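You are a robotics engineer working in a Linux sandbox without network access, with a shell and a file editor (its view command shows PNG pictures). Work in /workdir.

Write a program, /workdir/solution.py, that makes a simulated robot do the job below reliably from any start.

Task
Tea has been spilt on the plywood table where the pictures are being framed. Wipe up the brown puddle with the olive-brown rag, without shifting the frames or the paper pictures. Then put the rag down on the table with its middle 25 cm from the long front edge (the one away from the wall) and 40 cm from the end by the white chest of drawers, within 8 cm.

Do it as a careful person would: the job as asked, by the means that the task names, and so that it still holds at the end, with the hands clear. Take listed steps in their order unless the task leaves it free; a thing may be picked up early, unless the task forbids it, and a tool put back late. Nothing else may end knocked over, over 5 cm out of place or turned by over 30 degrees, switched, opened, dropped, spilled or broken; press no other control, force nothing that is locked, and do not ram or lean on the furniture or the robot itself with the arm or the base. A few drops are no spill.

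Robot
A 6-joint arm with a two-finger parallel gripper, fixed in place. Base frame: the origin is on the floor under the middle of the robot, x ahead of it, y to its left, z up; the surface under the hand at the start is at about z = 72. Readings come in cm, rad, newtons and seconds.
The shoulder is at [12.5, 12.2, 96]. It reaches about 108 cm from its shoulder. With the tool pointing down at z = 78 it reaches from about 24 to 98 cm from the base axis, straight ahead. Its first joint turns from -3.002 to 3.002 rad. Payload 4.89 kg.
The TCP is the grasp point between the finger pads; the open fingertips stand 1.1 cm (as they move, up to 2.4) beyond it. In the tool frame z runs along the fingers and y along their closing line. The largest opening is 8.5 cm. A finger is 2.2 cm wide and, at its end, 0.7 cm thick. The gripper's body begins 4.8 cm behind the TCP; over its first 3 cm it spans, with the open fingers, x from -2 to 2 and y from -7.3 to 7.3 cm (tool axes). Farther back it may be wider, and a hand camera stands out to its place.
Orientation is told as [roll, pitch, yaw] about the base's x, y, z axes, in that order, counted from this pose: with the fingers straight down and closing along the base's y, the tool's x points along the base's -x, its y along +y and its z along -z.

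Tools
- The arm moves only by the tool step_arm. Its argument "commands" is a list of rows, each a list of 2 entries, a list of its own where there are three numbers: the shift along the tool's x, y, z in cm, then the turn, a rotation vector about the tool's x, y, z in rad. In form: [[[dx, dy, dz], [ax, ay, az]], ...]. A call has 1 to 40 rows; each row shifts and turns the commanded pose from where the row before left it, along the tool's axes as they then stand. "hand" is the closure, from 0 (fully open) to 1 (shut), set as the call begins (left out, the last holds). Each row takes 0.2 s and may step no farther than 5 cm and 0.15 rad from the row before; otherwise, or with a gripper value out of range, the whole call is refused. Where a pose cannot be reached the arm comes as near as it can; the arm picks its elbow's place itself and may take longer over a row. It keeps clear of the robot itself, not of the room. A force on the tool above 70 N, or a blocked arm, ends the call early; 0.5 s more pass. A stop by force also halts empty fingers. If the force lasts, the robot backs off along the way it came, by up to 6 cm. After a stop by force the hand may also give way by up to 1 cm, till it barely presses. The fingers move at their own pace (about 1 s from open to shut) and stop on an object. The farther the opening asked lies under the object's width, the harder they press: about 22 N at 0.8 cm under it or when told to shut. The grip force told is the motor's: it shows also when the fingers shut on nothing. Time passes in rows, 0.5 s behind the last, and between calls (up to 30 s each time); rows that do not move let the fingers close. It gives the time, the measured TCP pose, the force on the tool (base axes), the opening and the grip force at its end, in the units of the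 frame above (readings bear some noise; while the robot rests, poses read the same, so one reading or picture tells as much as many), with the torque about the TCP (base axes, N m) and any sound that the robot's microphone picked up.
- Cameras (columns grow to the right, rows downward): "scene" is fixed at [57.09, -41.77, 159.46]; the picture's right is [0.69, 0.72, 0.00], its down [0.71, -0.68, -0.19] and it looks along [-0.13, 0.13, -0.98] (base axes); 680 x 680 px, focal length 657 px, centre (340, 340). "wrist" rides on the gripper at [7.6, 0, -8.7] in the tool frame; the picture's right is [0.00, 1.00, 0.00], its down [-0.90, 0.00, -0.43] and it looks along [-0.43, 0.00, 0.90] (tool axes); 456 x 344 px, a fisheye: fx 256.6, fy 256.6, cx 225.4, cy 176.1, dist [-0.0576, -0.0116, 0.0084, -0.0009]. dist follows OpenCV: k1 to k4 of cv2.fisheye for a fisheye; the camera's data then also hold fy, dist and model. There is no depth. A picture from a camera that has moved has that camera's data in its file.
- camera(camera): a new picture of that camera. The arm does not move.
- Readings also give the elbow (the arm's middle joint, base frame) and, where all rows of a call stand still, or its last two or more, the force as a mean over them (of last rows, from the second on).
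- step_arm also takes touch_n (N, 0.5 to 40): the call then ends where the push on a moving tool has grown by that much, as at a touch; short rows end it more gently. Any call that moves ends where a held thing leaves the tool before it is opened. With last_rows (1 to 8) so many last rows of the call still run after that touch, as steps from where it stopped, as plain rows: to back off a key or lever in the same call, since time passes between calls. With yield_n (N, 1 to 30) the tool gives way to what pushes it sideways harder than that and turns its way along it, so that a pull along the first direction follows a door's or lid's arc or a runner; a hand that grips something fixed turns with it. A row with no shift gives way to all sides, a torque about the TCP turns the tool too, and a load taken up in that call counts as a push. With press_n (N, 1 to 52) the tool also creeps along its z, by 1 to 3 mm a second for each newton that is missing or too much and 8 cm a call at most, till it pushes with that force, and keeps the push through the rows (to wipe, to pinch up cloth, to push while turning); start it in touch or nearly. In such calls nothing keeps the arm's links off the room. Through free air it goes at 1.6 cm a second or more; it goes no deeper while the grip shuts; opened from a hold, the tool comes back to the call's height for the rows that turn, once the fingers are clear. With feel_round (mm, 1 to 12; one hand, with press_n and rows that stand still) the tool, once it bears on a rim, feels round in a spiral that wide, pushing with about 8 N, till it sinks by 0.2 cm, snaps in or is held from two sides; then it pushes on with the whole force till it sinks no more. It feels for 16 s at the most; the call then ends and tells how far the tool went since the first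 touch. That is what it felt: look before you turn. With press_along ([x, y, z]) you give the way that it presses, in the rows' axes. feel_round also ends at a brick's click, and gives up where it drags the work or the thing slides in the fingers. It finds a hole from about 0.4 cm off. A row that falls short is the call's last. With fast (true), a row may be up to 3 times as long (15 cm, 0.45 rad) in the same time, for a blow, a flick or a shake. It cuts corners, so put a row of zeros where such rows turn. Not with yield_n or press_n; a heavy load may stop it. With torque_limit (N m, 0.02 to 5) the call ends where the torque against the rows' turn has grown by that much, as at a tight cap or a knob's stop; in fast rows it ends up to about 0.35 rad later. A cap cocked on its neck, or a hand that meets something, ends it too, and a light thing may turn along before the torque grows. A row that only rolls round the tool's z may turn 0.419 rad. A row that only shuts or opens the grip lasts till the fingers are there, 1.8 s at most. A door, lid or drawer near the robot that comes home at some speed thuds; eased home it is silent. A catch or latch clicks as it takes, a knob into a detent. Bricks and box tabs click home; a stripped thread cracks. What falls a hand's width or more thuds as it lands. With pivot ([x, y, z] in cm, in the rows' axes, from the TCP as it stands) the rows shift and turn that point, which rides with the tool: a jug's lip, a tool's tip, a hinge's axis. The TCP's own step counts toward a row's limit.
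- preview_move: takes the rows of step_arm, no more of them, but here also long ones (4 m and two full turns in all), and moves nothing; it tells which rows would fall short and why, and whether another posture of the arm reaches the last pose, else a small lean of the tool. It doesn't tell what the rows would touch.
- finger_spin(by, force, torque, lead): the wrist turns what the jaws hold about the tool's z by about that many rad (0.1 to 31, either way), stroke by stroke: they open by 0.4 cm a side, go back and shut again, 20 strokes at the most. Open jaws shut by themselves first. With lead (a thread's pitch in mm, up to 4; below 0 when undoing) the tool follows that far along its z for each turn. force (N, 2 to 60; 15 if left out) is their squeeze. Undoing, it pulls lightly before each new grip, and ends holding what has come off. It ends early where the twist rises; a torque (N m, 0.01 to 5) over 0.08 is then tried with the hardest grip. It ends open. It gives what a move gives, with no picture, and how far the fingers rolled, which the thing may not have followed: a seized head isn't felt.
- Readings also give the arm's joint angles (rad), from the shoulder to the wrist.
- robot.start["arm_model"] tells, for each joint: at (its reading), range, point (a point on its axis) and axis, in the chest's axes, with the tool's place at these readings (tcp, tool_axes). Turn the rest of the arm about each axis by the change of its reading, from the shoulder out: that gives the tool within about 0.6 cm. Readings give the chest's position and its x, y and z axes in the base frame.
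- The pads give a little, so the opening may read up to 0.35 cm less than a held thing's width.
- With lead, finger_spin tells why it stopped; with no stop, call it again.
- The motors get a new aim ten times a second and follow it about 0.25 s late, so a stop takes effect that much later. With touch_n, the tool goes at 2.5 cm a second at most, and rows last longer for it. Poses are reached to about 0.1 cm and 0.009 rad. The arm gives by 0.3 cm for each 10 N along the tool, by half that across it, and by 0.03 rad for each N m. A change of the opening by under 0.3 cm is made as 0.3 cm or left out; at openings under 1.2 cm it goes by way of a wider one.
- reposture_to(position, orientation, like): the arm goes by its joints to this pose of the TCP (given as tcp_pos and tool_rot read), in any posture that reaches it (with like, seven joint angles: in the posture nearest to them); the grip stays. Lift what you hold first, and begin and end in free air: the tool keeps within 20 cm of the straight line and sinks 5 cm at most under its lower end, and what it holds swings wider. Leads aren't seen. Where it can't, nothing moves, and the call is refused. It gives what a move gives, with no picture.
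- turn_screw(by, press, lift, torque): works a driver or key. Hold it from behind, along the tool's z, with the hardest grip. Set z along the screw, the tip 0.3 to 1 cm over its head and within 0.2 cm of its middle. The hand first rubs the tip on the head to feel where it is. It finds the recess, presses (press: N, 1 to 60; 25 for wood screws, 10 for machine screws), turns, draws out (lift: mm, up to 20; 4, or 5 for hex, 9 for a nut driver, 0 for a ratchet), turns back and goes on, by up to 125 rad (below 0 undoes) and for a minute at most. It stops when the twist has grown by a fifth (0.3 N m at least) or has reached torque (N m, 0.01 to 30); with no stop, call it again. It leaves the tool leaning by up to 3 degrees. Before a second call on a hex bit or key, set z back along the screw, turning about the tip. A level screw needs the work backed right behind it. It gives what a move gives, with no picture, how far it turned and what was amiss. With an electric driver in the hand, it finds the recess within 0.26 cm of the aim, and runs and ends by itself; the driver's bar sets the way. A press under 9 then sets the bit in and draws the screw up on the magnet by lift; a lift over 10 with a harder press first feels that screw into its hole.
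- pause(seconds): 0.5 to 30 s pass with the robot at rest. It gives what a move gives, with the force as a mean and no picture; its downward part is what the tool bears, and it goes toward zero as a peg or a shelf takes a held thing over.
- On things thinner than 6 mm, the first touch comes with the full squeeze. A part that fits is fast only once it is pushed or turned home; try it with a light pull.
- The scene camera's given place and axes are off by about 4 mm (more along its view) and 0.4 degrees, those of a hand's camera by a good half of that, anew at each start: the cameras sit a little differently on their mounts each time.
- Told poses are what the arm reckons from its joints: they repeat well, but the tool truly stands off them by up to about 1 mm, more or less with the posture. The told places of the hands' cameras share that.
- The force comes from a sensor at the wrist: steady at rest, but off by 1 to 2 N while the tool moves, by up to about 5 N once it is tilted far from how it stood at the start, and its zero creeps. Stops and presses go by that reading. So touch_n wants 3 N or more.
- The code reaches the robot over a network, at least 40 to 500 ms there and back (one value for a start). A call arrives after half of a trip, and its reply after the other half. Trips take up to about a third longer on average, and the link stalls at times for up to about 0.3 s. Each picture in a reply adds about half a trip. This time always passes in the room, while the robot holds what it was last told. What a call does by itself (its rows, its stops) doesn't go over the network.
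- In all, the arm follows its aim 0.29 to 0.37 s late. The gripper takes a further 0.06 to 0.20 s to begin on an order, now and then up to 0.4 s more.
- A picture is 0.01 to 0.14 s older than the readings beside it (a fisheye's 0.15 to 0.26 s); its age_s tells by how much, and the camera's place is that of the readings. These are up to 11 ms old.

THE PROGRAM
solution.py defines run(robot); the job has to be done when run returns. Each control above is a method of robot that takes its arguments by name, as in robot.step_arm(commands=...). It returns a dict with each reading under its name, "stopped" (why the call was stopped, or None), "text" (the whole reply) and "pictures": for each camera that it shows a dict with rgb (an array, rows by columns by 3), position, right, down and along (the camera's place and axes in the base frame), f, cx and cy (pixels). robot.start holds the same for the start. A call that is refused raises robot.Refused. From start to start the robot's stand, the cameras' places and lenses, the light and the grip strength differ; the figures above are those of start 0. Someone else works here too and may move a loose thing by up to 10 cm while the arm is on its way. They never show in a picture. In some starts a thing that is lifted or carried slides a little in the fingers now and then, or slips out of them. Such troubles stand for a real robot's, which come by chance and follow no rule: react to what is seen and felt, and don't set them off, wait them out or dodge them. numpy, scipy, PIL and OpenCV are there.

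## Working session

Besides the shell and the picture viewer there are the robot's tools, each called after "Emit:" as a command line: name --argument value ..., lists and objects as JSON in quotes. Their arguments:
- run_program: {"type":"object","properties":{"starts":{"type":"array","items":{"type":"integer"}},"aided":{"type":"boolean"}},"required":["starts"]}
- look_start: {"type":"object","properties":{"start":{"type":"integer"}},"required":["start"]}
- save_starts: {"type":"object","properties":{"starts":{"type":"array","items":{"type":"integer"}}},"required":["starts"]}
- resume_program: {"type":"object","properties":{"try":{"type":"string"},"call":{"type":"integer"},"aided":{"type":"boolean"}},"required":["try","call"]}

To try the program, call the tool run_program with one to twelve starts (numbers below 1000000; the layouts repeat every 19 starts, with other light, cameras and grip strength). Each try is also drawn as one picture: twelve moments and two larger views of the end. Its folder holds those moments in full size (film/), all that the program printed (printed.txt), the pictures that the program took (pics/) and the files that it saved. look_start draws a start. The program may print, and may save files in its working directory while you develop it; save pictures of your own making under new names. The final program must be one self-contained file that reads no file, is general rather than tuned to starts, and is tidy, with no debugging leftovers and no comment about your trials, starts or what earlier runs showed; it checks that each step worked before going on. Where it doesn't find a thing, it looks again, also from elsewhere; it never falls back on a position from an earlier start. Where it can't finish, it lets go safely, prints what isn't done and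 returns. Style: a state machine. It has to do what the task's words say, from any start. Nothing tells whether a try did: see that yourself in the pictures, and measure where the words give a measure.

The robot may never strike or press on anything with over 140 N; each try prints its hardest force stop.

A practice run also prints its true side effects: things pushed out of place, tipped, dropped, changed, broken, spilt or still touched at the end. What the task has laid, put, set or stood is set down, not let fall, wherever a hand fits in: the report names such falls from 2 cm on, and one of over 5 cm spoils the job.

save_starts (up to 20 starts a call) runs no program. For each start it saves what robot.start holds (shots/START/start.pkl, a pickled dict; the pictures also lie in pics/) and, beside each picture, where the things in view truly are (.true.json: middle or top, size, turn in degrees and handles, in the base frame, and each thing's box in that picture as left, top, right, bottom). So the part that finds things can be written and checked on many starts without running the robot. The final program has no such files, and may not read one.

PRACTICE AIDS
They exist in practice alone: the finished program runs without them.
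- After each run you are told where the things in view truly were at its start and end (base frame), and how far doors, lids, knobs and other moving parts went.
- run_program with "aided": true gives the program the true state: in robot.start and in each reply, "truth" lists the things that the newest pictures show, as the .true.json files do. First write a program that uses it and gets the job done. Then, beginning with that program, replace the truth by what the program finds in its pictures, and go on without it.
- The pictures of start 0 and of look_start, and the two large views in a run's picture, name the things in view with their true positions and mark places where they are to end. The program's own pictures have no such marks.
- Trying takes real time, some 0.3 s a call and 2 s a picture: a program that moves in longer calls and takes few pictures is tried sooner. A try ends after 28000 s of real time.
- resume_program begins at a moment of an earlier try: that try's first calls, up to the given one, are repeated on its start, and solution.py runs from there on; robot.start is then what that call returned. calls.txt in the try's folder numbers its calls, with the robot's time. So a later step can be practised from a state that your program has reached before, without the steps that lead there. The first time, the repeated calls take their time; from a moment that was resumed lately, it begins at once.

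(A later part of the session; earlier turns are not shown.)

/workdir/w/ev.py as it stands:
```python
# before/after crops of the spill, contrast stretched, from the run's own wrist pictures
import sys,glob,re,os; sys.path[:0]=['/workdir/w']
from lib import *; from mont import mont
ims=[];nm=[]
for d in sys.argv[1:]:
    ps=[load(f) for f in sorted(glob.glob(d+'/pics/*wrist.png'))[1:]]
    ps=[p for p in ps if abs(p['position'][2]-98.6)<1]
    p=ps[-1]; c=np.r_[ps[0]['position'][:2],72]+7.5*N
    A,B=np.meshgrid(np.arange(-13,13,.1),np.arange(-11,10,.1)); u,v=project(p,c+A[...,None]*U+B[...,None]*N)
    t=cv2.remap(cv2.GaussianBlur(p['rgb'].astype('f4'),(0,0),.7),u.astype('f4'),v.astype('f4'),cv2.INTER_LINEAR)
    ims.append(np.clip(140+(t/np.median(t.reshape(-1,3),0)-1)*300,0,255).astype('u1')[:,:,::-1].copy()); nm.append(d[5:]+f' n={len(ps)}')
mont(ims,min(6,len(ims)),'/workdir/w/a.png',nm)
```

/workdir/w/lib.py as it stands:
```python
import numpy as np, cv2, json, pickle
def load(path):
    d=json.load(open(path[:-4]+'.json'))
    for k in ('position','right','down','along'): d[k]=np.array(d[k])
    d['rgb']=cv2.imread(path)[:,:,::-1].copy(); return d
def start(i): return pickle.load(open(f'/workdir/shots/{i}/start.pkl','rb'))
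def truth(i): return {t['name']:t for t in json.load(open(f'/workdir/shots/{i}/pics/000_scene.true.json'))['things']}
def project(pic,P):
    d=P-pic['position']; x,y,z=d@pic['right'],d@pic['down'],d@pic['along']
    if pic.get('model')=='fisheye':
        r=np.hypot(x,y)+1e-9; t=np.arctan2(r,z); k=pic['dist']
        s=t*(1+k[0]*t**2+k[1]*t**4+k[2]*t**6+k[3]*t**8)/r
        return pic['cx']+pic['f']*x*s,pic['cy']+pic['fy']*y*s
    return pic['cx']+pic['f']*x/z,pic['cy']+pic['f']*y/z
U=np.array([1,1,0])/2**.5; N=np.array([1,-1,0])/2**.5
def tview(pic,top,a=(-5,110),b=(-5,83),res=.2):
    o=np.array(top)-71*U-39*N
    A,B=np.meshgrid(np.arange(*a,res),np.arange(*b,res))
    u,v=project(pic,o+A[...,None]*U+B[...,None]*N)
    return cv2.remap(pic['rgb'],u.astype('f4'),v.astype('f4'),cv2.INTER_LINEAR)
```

```bash
cd /workdir && cmp main.py solution.py && echo same && python3 w/lint.py; python3 w/ev.py runs/014_*
```

```text
same
undefined set() unused set()
```

```bash
cd /workdir && wc -l solution.py && cat solution.py
```

```text
670 solution.py
"""Wipe the tea off the plywood table with the rag, then lay the rag at its place.

Lengths are in cm and positions in the base frame. Every picture is laid flat on the
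plane of the table top, where edges, tea and rag are measured.
"""
from contextlib import suppress
from functools import cached_property
from itertools import chain

import cv2
import numpy as np
from scipy import ndimage, sparse
from scipy.sparse.linalg import spsolve
from scipy.spatial import cKDTree
from scipy.spatial.transform import Rotation

TABLE_Z = 72.0
GOAL_FROM_FRONT = 25.0
GOAL_FROM_END = 40.0
GOAL_TOLERANCE = 8.0
GOAL_AIM = 4.0              # a rag that lies farther off than this is laid again

# Heights of the TCP over the table.
SURVEY_HEIGHT = 33.0
HOVER_HEIGHT = 24.0
CLOSE_HEIGHT = 18.0
CARRY_HEIGHT = 13.0         # the rag hangs just clear of the top
APPROACH_HEIGHT = 6.0
LOW_HEIGHT = 4.5            # any cloth in the fingers rests on the top

TOUCH_N = 4.0
PINCH_N = 8.0
WIPE_N = 5.0
EMPTY_WIDTH = 0.12          # shut jaws that read less than this hold nothing

LANE_GAP = 3.0
RUN_UP = 8.0                # the first stroke begins this far before the tea
WIPE_OVERRUN = 2.0
CLUTTER_GAP = 8.0           # room kept between the wiping fingers and frames or pictures
DRY_AREA = 0.4              # cm2 of tea colour that is put down to grain and noise
LEAST_RAG_AREA = 40.0       # cm2 that even a bunched or half hidden rag shows

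MAX_PINCHES = 12
MAX_WIPES = 5
MAX_PLACINGS = 4

CELL = 0.25
STILL = [[0.0, 0.0, 0.0], [0.0, 0.0, 0.0]]
TOOL_DOWN = np.diag([-1.0, 1.0, -1.0])


class Stuck(Exception):
    """The job cannot be carried on."""


class RagLost(Exception):
    """The rag is not between the fingers."""


# ---------------------------------------------------------------- geometry

def unit(angle):
    return np.array([np.cos(angle), np.sin(angle)])


def distance(a, b):
    return float(np.linalg.norm(np.subtract(a, b)))


def near(points, others, gap):
    """Tell for each point whether one of the others lies within the gap."""
    if len(points) == 0 or len(others) == 0:
        return np.zeros(len(points), bool)
    return cKDTree(others).query(points, distance_upper_bound=gap)[0] < gap


def tool_axes(reading):
    return Rotation.from_euler("xyz", reading["tool_rot"]).as_matrix() @ TOOL_DOWN


def project(picture, points):
    """Give the pixels (column, row) of points, and their angles off the camera's axis."""
    rays = points - np.asarray(picture["position"])
    x, y, z = (rays @ np.asarray(picture[axis]) for axis in ("right", "down", "along"))
    side = np.hypot(x, y) + 1e-9
    angle = np.arctan2(side, z)
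    if picture.get("model") == "fisheye":
        bend = sum(k * angle ** (2 * i + 2) for i, k in enumerate(picture["dist"]))
        scale = angle * (1 + bend) / side
    else:
        scale = 1 / np.maximum(z, 1.0)
    columns = picture["cx"] + picture["f"] * x * scale
    rows = picture["cy"] + picture.get("fy", picture["f"]) * y * scale
    return np.stack([columns, rows], -1).astype(np.float32), angle


def gripper_outline(picture, reading):
    """Give the pixels that the fingers and the gripper's body cover."""
    half = reading["grip_width"] / 2
    tip = 2.4 - 1.3 * (half / 4.25) ** 2
    parts = [[(2.2, y, z) for y in (-3.5, 3.5) for z in (-8.0, -4.8)]]
    for sign in (-1, 1):
        finger = [(1.3, half - 0.2, tip), (1.3, half + 1.0, tip), (1.4, half + 1.7, tip - 2),
                  (1.5, half - 0.2, tip - 4.5), (1.5, half + 2.0, tip - 4.5)]
        links = [(1.8, half - 0.3, tip - 4), (1.8, half + 3.4, tip - 4.5),
                 (2.1, 0.0, -6.5), (2.1, 7.5, -6.5)]
        parts += [[(x, sign * y, z) for x, y, z in part] for part in (finger, links)]
    covered = np.zeros(picture["rgb"].shape[:2], np.uint8)
    for part in parts:
        corners = np.vstack([part, np.multiply(part, (-1, 1, 1))])
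        samples = ((corners[:, None] + corners[None]) / 2).reshape(-1, 3)
        pixels, _ = project(picture, reading["tcp_pos"] + samples @ tool_axes(reading).T)
        cv2.fillConvexPoly(covered, cv2.convexHull(pixels.astype(np.int32)), 1)
    return covered > 0


# ---------------------------------------------------------------- vision

def disc(radius):
    size = 2 * round(radius / CELL) + 1
    return cv2.getStructuringElement(cv2.MORPH_ELLIPSE, (size, size))


def grow(mask, radius):
    return cv2.dilate(mask.astype(np.uint8), disc(radius)) > 0


def shrink(mask, radius):
    return ~grow(~mask, radius)


def area(mask):
    return np.count_nonzero(mask) * CELL ** 2


def patches(mask, least_area):
    labels, _ = ndimage.label(mask)
    large = np.flatnonzero(np.bincount(labels.ravel()) * CELL ** 2 >= least_area)
    return [labels == label for label in large if label]


def smooth(values, mask, sigma):
    """Blur the values, using only those inside the mask."""
    weight = mask.astype(np.float32)
    total = cv2.GaussianBlur(values * weight, (0, 0), sigma / CELL)
    return total / np.maximum(cv2.GaussianBlur(weight, (0, 0), sigma / CELL), 1e-4)


class View:
    """One picture, laid flat on the plane of the table top."""

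    HALF = 60

    def __init__(self, picture, reading):
        eye, along = np.asarray(picture["position"]), np.asarray(picture["along"])
        middle = eye + along * (TABLE_Z - eye[2]) / min(along[2], -0.3)
        self.origin = np.round(middle[:2]) - self.HALF
        steps = np.arange(0, 2 * self.HALF, CELL)
        self.xy = self.origin + np.stack(np.meshgrid(steps, steps, indexing="ij"), -1)
        pixels, angle = project(picture, np.insert(self.xy, 2, TABLE_Z, axis=2))
        free = (~gripper_outline(picture, reading)).astype(np.float32)
        steep = np.linalg.norm(self.xy - eye[:2], axis=2) < 1.6 * (eye[2] - TABLE_Z)
        self.seen = (cv2.remap(free, pixels, None, cv2.INTER_LINEAR) > 0.99) & steep & (angle < 0.98)

        rgb = cv2.GaussianBlur(np.asarray(picture["rgb"], np.float32), (0, 0), 0.8)
        rgb = cv2.remap(rgb, pixels, None, cv2.INTER_LINEAR)
        red, green, blue = (np.log(smooth(rgb[..., i], self.seen, 0.18) + 2) for i in range(3))
        self.light, self.redness, self.warmth = red, red - green, red - blue
        # Plywood, tea and rag are warm; floor, walls, frames and robot are grey or blue.
        self.warm = self.seen & (self.warmth > 0.28)
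        self.cold = grow(shrink(self.seen & (self.warmth < 0.2), 0.5), 0.5)

    def at(self, layer, points):
        """Read a layer at points; outside the view it reads zero."""
        index = ((points - self.origin) / CELL).T
        return ndimage.map_coordinates(layer, index, order=0)

    def over_surroundings(self, layer):
        """Give the layer less its median over the plywood round about."""
        filled = np.where(self.warm, layer, np.median(layer[self.warm]))
        coarse = cv2.resize(filled, None, fx=1 / 8, fy=1 / 8, interpolation=cv2.INTER_AREA)
        return layer - cv2.resize(ndimage.median_filter(coarse, 11), layer.shape)

    def rim_step(self, layer, patch):
        """Give how much higher the layer is just inside the patch than just outside."""
        inside = shrink(patch, 0.25) & ~shrink(patch, 1.0)
        outside = grow(patch, 1.25) & ~grow(patch, 0.5) & shrink(self.warm, 0.5)
        inside &= grow(outside, 2.0)
        if min(area(inside), area(outside)) < 2:
            return 0.0
        return float(np.median(layer[inside]) - np.median(layer[outside]))

    @cached_property
    def tea(self):
        """Cells that are redder and less blue than the wood; shadows change neither."""
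        if not self.warm.any():
            return self.warm
        return (shrink(self.warm, 0.75) & (self.over_surroundings(self.redness) > 0.06)
                & (self.over_surroundings(self.warmth) > 0.25))

    @cached_property
    def puddle(self):
        """The largest tea-coloured patch with a sharp rim, or None."""
        found = [patch for patch in patches(grow(shrink(self.tea, 0.25), 0.25), 6)
                 if self.rim_step(self.warmth, patch) > 0.22
                 and self.rim_step(self.redness, patch) > 0.05
                 and -0.6 < self.rim_step(self.light, patch) < -0.08]
        return max(found, key=area, default=None)

    @cached_property
    def relief(self):
        """The lightness rebuilt from its sharp steps alone, which leaves soft shadows out."""
        light = cv2.medianBlur(self.light, 5)[::2, ::2]
        usable = shrink(self.warm, 0.75)[::2, ::2].ravel()
        if not usable.any():
            return np.zeros_like(self.light)
        size, cell = len(light), 2 * CELL
        slope = np.hypot(*np.gradient(light, cell)).ravel()
        step = sparse.eye(size - 1, size, 1) - sparse.eye(size - 1, size)
        steps = sparse.vstack([sparse.kron(step, sparse.eye(size)),
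                               sparse.kron(sparse.eye(size), step)]).tocsr()
        steps = steps[abs(steps) @ usable == 2]
        sharp = (steps @ light.ravel()) * np.clip((abs(steps) @ slope / 2 - 0.08) / 0.06, 0, 1)
        steps = steps[:, usable]
        fading = sparse.eye(steps.shape[1]) * (cell / 20.0) ** 2
        relief = np.zeros(size * size)
        relief[usable] = spsolve((steps.T @ steps + fading).tocsc(), steps.T @ sharp)
        return cv2.resize(relief.reshape(size, size), self.light.shape)

    @cached_property
    def dark(self):
        """Cells of warm-coloured things that are darker than the wood round them."""
        dark = grow(shrink((self.relief < -0.15) & shrink(self.warm, 0.5), 0.75), 0.75)
        return ndimage.binary_fill_holes(shrink(grow(dark, 1.0), 1.0))

    @cached_property
    def rag(self):
        """The largest dark olive patch with a sharp rim, or None."""
        found = [patch for patch in patches(self.dark, LEAST_RAG_AREA)
                 if area(patch) < 1200
                 and self.rim_step(self.light, patch) < -0.16
                 and self.rim_step(self.redness, patch) < 0.03
                 and self.rim_step(self.warmth, patch) > -0.12]
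        return max(found, key=area, default=None)

    def rag_middle(self):
        return self.xy[self.rag].mean(0)

    def rag_heart(self):
        """Give the point of the rag that has the most cloth round it."""
        cloth = cv2.GaussianBlur(self.rag.astype(np.float32), (0, 0), 5.0 / CELL) * self.rag
        return self.xy[cloth > 0.98 * cloth.max()].mean(0)

    def borders(self):
        """Give the points where the plywood ends, and the directions that lead onto it."""
        top = np.zeros_like(self.warm)
        for patch in patches(grow(shrink(self.warm, 1.5), 1.5), 300):
            top |= patch
        rim = top & ~shrink(top, CELL) & grow(self.cold, 1.25)
        slopes = np.gradient(smooth(top.astype(np.float32), self.seen, 1.0))
        return self.xy[rim], np.arctan2(slopes[1], slopes[0])[rim], self.xy[top][::50]


def likeness(before, after, points):
    """Give the correlation of two views' patterns at those of the points that both show."""
    points = points[before.at(before.warm, points) & after.at(after.warm, points)]
    if len(points) < 100:
        return 0.0
    patterns = [view.at(smooth(view.light, view.warm, 0.7) - smooth(view.light, view.warm, 2.5), points)
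                for view in (before, after)]
    return np.corrcoef(*patterns)[0, 1]


def find_edge(views, headings, least_length, outside=None):
    """Find the longest straight border with no plywood beyond it.

    The headings are the candidates for its inward normal; outside is a point that has to
    lie beyond it. Gives that normal's heading and a point of the border, or None.
    """
    points, inward, wood = map(np.concatenate, zip(*(view.borders() for view in views)))
    best, best_length = None, least_length
    for heading in headings:
        facing = points[np.cos(inward - heading) > 0.95]
        if len(facing) < 20:
            continue
        depths = facing @ unit(heading)
        ordered = np.sort(depths)
        support = np.searchsorted(ordered, ordered + 1) - np.searchsorted(ordered, ordered - 1)
        offset = ordered[support.argmax()]
        if np.mean(wood @ unit(heading) < offset - 3) > 0.02:
            continue
        if outside is not None and outside @ unit(heading) > offset:
            continue
        line = facing[abs(depths - offset) < 1.2]
        length = len(np.unique(np.round(line @ unit(heading + np.pi / 2))))
        if length > best_length:
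            best, best_length = (heading, facing, line), length
    if best is None:
        return None
    heading, facing, line = best
    for _ in range(3):
        normal = np.linalg.eigh(np.cov(line.T))[1][:, 0]
        normal = normal * np.sign(normal @ unit(heading))
        line = facing[abs((facing - line.mean(0)) @ normal) < 1.2]
    return float(np.arctan2(normal[1], normal[0])), line.mean(0)


class Table:
    """The table as seen from its front edge: 'inward' leads to the wall, 'along' to the left.

    The chest of drawers stands at the right-hand end.
    """

    def __init__(self, heading, edge_point):
        self.heading = heading
        self.inward = unit(heading)
        self.along = unit(heading + np.pi / 2)
        self.foot = self.inward * (edge_point @ self.inward)

    def point(self, along, inward):
        """Give a place, counted from the point of the front edge that faces the robot."""
        return self.foot + along * self.along + inward * self.inward

    def is_behind_front(self, point):
        return (point - self.foot) @ self.inward > 2.0


def lanes(cells, ahead, aside):
    """Give the corners of a to-and-fro path over the cells, with its lanes along 'ahead'."""
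    ends = [(cells @ ahead).min() - WIPE_OVERRUN, (cells @ ahead).max() + WIPE_OVERRUN]
    low, high = (cells @ aside).min(), (cells @ aside).max()
    corners = []
    for offset in np.linspace(low, high, 1 + max(1, int(np.ceil((high - low) / LANE_GAP)))):
        corners += [end * ahead + offset * aside for end in ends]
        ends.reverse()
    return corners


def keep_off(point, home, clutter):
    """Draw the point toward home until it is clear of the clutter."""
    way = np.linspace(point, home, 12)
    clear = ~near(way, clutter, CLUTTER_GAP)
    return way[clear.argmax()] if clear.any() else home


# ---------------------------------------------------------------- motion

class Arm:
    """Moves of the downward-pointing gripper, given in the base frame."""

    def __init__(self, robot):
        self.robot = robot
        self.reading = robot.start
        self.stopped = None
        self.holding = False

    @property
    def xy(self):
        return np.array(self.reading["tcp_pos"][:2], float)

    @property
    def height(self):
        return self.reading["tcp_pos"][2] - TABLE_Z

    def send(self, rows, **options):
        """Run the rows; give False if they were stopped. Raises RagLost on an empty grip."""
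        for first in range(0, len(rows), 40):
            self.reading = self.robot.step_arm(commands=rows[first:first + 40], **options)
            self.stopped = self.reading["stopped"]
            if self.holding and self.stopped:
                self.reading = self.robot.pause(seconds=0.5)    # emptied fingers shut meanwhile
            if self.holding and self.reading["grip_width"] < EMPTY_WIDTH:
                raise RagLost
            if self.stopped:
                return False
        return True

    def rows(self, shift, stride, yaw=None):
        """Cut a straight shift, and a turn to the given yaw, into rows."""
        axes = tool_axes(self.reading)
        aim = axes if yaw is None else Rotation.from_euler("z", yaw).as_matrix() @ TOOL_DOWN
        turn = Rotation.from_matrix(axes.T @ aim).as_rotvec()
        count = int(np.ceil(max(np.linalg.norm(shift) / stride, np.linalg.norm(turn) / 0.14, 1)))
        rows = []
        for _ in range(count):
            rows.append([(axes.T @ shift / count).tolist(), (turn / count).tolist()])
            axes = axes @ Rotation.from_rotvec(turn / count).as_matrix()
        return rows

    def reach(self, xy, height, yaw=None):
        """Go straight to a place; tell whether the hand got there."""
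        for _ in range(2):
            shift = np.append(xy - self.xy, height - self.height)
            self.send(self.rows(shift, 2.0 if self.holding else 3.5, yaw) + [STILL])
            if distance(xy, self.xy) < 1.5 and abs(height - self.height) < 1.5:
                return True
            if self.stopped and not self.holding:
                break
        return False

    def move(self, xy, height, yaw=None):
        if not self.reach(xy, height, yaw):
            raise Stuck(f"the hand cannot get to {np.round(xy)}: {self.stopped}")

    def rise(self, height):
        if self.height < height - 1:
            self.move(self.xy, height)

    def touch_down(self, xy):
        """Sink at a place until the fingers, or the rag in them, bear on the table."""
        self.move(xy, APPROACH_HEIGHT)
        for _ in range(3):
            rows = self.rows(np.array([0, 0, -1.0 - self.height]), 0.5)
            if not self.send(rows, touch_n=TOUCH_N) and self.height < APPROACH_HEIGHT - 1:
                return
        raise Stuck("the table top is not felt under the hand")

    def pinch(self):
        """Press the open fingers on the cloth and gather it between them."""
        self.send([STILL] * 5, press_n=PINCH_N)
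        self.holding = True
        self.send([STILL] * 6, press_n=PINCH_N, hand=1)

    def rub(self, corners):
        """Follow the corners, pressing on the table."""
        rows = []
        for shift in np.diff([self.xy, *corners], axis=0):
            rows += self.rows(np.append(shift, 0), 1.5)
        self.send([STILL] * 3 + rows, press_n=WIPE_N)

    def open(self):
        self.holding = False
        for _ in range(2):
            self.send([STILL] * 5, hand=0)
            if self.reading["grip_width"] > 7:
                return
        raise Stuck("the fingers do not open")

    def look(self, camera="wrist"):
        return View(self.robot.camera(camera=camera)["pictures"][camera], self.reading)


# ---------------------------------------------------------------- the job

class Job:
    """The state machine: each state is a method that returns the next one, or None."""

    def __init__(self, robot):
        self.robot = robot
        self.arm = Arm(robot)
        self.views = [View(picture, robot.start) for picture in robot.start["pictures"].values()]
        self.table = None
        self.goal = None
        self.spill = None           # cells of the puddle as it was found
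        self.wet = None             # cells that are still to be wiped
        self.knots = None           # tea-coloured marks of the wood itself
        self.rag_view = None        # the latest view from right above the rag
        self.doubted = []           # places where the rag looked different from close by
        self.grip_overruled = False  # a picture may overrule the grip's reading once
        self.wiped = self.placed = False
        self.pinches = self.wipes = self.placings = 0

    def run(self):
        state = self.find_front_edge
        while state:
            try:
                state = state()
            except RagLost:
                print("The rag is not in the fingers; taking it again.")
                state = self.regrip
            except (Stuck, self.robot.Refused) as trouble:
                print(f"Stopping: {trouble}")
                state = self.give_up

    # Helpers

    def look_from(self, xy, height, yaw=None):
        """Take a wrist picture from above a place, or from as near as the arm comes."""
        self.arm.rise(min(height, CARRY_HEIGHT))
        if not self.arm.reach(xy, height, self.table.heading if yaw is None else yaw):
            print(f"Looking from {np.round(self.arm.xy)}, short of {np.round(xy)}.")
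        return self.arm.look()

    def survey(self):
        """Yield wrist views from several places over the table."""
        for along, inward in ((15, 28), (40, 25), (-5, 30), (20, 42), (20, 12)):
            yield self.look_from(self.table.point(along, inward), SURVEY_HEIGHT)

    def fit_front_edge(self):
        edge = find_edge(self.views, np.radians(np.arange(-180, 180)), 30, outside=np.zeros(2))
        if edge:
            self.table = Table(*edge)
        return edge is not None

    def locate_rag(self):
        """Find the rag and hover right above it; give the view from there."""
        for view in chain(map(self.arm.look, ("wrist", "scene")), self.survey()):
            for _ in range(4):
                if view.rag is None or not self.table.is_behind_front(view.rag_heart()):
                    break
                view = self.look_from(view.rag_heart(), HOVER_HEIGHT)
                if view.rag is not None and distance(view.rag_heart(), self.arm.xy) < 3:
                    return view
        raise Stuck("the rag is not found")

    def carry_to(self, xy):
        """Carry the rag to a place and see that it hangs there; give that view."""
        self.arm.move(xy, CARRY_HEIGHT, self.table.heading)
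        view = self.arm.look()
        hanging = area(near(view.xy[view.dark & ~view.tea], [xy], 12.0)) > LEAST_RAG_AREA
        if not hanging and not self.grip_overruled:
            self.grip_overruled = True
            raise RagLost
        return view

    def tea_left(self, views):
        """Give the tea near the spill in the first view that shows the place, else None."""
        for view in views:
            bare = shrink(view.warm, 0.75)
            if view.rag is not None:
                bare &= ~grow(view.rag, 1.0)
            if view.at(bare, self.spill).mean() > 0.97:
                cells = view.xy[grow(shrink(view.tea, CELL), CELL) & bare]
                return cells[near(cells, self.spill, 7.0) & ~near(cells, self.knots, 1.5)]
        return None

    def judge_wipe(self, views):
        """Note what is left to wipe; tell whether any of the views showed the place."""
        cells = self.tea_left(views)
        if cells is None:
            return False
        self.wiped = len(cells) * CELL ** 2 < DRY_AREA
        if not self.wiped:
            self.wet = cells
        return True

    def wants_wipe(self):
        return not self.wiped and self.wipes < MAX_WIPES

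    # States

    def find_front_edge(self):
        if self.arm.reading["grip_width"] < 7:
            self.arm.open()
        outward = np.arctan2(self.arm.xy[1], self.arm.xy[0])
        if self.fit_front_edge():
            return self.find_goal
        for radius, turn in ((42, 0.0), (50, 1.2), (50, -1.2)):
            self.views.append(self.look_from(radius * unit(outward), SURVEY_HEIGHT, outward + turn))
            if self.fit_front_edge():
                return self.find_goal
        raise Stuck("the table's front edge is not found")

    def find_goal(self):
        for along, inward in ((-5, 12), (-18, 18), (-35, 15)):
            self.views.append(self.look_from(self.table.point(along, inward), SURVEY_HEIGHT))
            self.fit_front_edge()
            end = find_edge(self.views, self.table.heading + np.radians(np.arange(87, 94)), 25)
            if end:
                self.goal = self.table.point(end[1] @ self.table.along + GOAL_FROM_END, GOAL_FROM_FRONT)
                return self.find_puddle
        raise Stuck("the table's end by the chest of drawers is not found")

    def find_puddle(self):
        for hint in chain(self.views, self.survey()):
            if hint.puddle is None:
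                continue
            view = self.look_from(hint.xy[hint.puddle].mean(0), CLOSE_HEIGHT)
            if view.puddle is not None:
                splashed = grow(view.puddle, 4.0)
                self.spill = view.xy[view.puddle]
                self.wet = view.xy[grow(shrink(view.tea, CELL), CELL) & splashed]
                self.knots = view.xy[view.tea & ~splashed]
                return self.find_rag
        raise Stuck("the puddle is not found")

    def find_rag(self):
        self.rag_view = self.locate_rag()
        return self.pick_up

    def pick_up(self):
        if self.pinches == MAX_PINCHES:
            raise Stuck("the rag cannot be kept in the fingers")
        self.pinches += 1
        view, heart = self.rag_view, self.rag_view.rag_heart()
        self.arm.touch_down(heart)
        unchanged = likeness(view, self.arm.look(), view.xy[grow(view.rag, 3.0)]) > 0.5
        if not unchanged and not near([heart], self.doubted, 2.0).any():
            print("The rag may have moved; looking again.")
            self.doubted.append(heart)
            self.arm.rise(HOVER_HEIGHT)
            return self.find_rag
        self.placed = False
        self.arm.pinch()
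        self.arm.rise(CARRY_HEIGHT)
        return self.wipe if self.wants_wipe() else self.put_down

    def wipe(self):
        along, inward = self.table.along, self.table.inward
        middle = self.wet.mean(0)
        radius = np.ptp(self.wet @ along) / 2
        clutter = self.rag_view.xy[self.rag_view.cold]
        entry = keep_off(middle - (radius + RUN_UP) * along, middle, clutter)
        view = self.carry_to(entry)
        clutter = np.vstack([clutter, view.xy[view.cold]])
        corners = [middle + (radius + WIPE_OVERRUN) * along,
                   *lanes(self.wet, -along, inward), *lanes(self.wet, -inward, along), middle]
        self.arm.touch_down(entry)
        self.wipes += 1
        self.arm.rub([keep_off(corner, middle, clutter) for corner in corners])
        self.arm.rise(CARRY_HEIGHT)
        return self.check_wipe

    def check_wipe(self):
        def views():
            for along, inward in ((-20, 0), (-28, 3), (-18, 12)):
                place = self.spill.mean(0) + along * self.table.along + inward * self.table.inward
                yield self.look_from(place, CARRY_HEIGHT)
                yield self.arm.look("scene")

        if not self.judge_wipe(views()) or not self.wants_wipe():
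            return self.put_down
        return self.wipe if self.wipes == 1 else self.regrip

    def put_down(self):
        self.arm.move(self.goal, CARRY_HEIGHT, self.table.heading)
        self.arm.touch_down(self.goal)
        self.arm.open()
        self.placings += 1
        self.arm.rise(HOVER_HEIGHT)
        return self.check_result

    def check_result(self):
        def views():
            yield self.look_from(self.spill.mean(0), CLOSE_HEIGHT)
            yield self.look_from(self.spill.mean(0) + 10 * self.table.along, HOVER_HEIGHT)

        self.judge_wipe(views())
        self.arm.move(self.goal, HOVER_HEIGHT)
        self.rag_view = self.locate_rag()
        miss = distance(self.rag_view.rag_middle(), self.goal)
        self.placed = miss < GOAL_TOLERANCE
        if (self.wants_wipe() or miss > GOAL_AIM) and self.placings < MAX_PLACINGS:
            return self.pick_up
        return self.report

    def regrip(self):
        """Let go close over the table, in case some cloth is still in the fingers."""
        self.arm.holding = False
        self.arm.reach(self.arm.xy, LOW_HEIGHT)
        self.arm.open()
        self.arm.rise(HOVER_HEIGHT)
        return self.find_rag

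    def give_up(self):
        if self.arm.holding:
            with suppress(Stuck, RagLost, self.robot.Refused):
                self.arm.touch_down(self.arm.xy)
        with suppress(Stuck, self.robot.Refused):
            self.arm.open()
            self.arm.rise(HOVER_HEIGHT)
        return self.report

    def report(self):
        print("The tea is wiped up." if self.wiped else "Not done: the tea is not seen to be wiped up.")
        print("The rag lies at its place." if self.placed else "Not done: the rag is not at its place.")


def run(robot):
    Job(robot).run()
```

View /workdir/w/a.png

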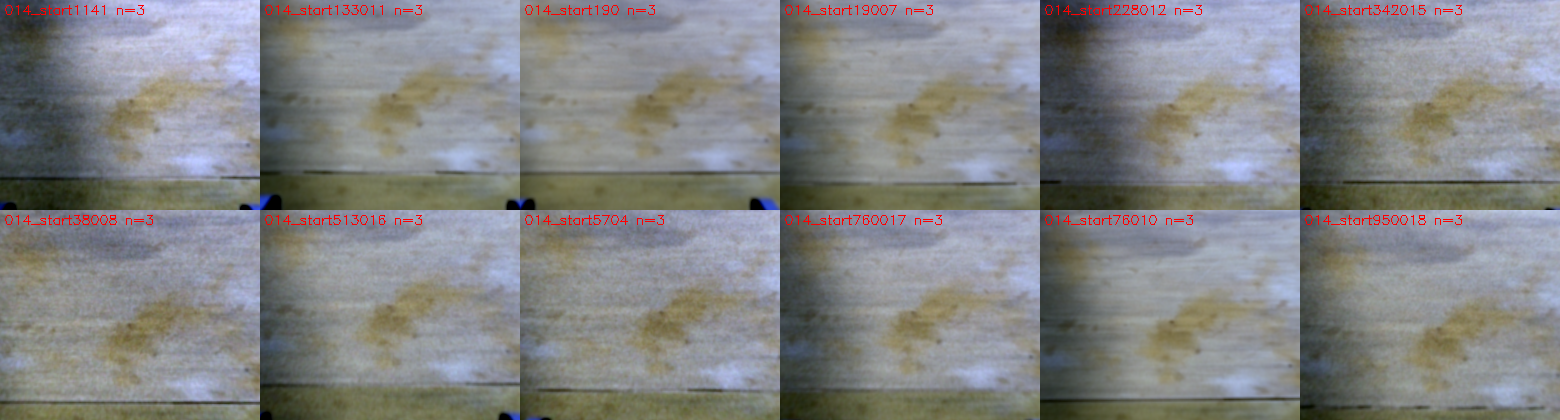

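```bash
cd /workdir && cat w/ev.py; for d in runs/014_*; do echo "== $d"; cat $d/printed.txt; done; ls runs | sed 's/_.*//' | sort | uniq -c
```

```text
# before/after crops of the spill, contrast stretched, from the run's own wrist pictures
import sys,glob,re,os; sys.path[:0]=['/workdir/w']
from lib import *; from mont import mont
ims=[];nm=[]
for d in sys.argv[1:]:
    ps=[load(f) for f in sorted(glob.glob(d+'/pics/*wrist.png'))[1:]]
    ps=[p for p in ps if abs(p['position'][2]-98.6)<1]
    p=ps[-1]; c=np.r_[ps[0]['position'][:2],72]+7.5*N
    A,B=np.meshgrid(np.arange(-13,13,.1),np.arange(-11,10,.1)); u,v=project(p,c+A[...,None]*U+B[...,None]*N)
    t=cv2.remap(cv2.GaussianBlur(p['rgb'].astype('f4'),(0,0),.7),u.astype('f4'),v.astype('f4'),cv2.INTER_LINEAR)
    ims.append(np.clip(140+(t/np.median(t.reshape(-1,3),0)-1)*300,0,255).astype('u1')[:,:,::-1].copy()); nm.append(d[5:]+f' n={len(ps)}')
mont(ims,min(6,len(ims)),'/workdir/w/a.png',nm)
== runs/014_start1141
The tea is wiped up.
The rag lies at its place.
== runs/014_start133011
The tea is wiped up.
The rag lies at its place.
== runs/014_start190
The tea is wiped up.
The rag lies at its place.
== runs/014_start19007
The tea is wiped up.
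The rag lies at its place.
== runs/014_start228012
The tea is wiped up.
The rag lies at its place.
== runs/014_start342015
The tea is wiped up.
The rag lies at its place.
== runs/014_start38008
The tea is wiped up.
The rag lies at its place.
== runs/014_start513016
The tea is wiped up.
The rag lies at its place.
== runs/014_start5704
The tea is wiped up.
The rag lies at its place.
== runs/014_start760017
The tea is wiped up.
The rag lies at its place.
== runs/014_start76010
The tea is wiped up.
The rag lies at its place.
== runs/014_start950018
The tea is wiped up.
The rag lies at its place.
      1 002
      1 003
      6 004
      8 007
      2 008
     12 009
      8 010
      2 011
      6 012
     12 013
     12 014
```

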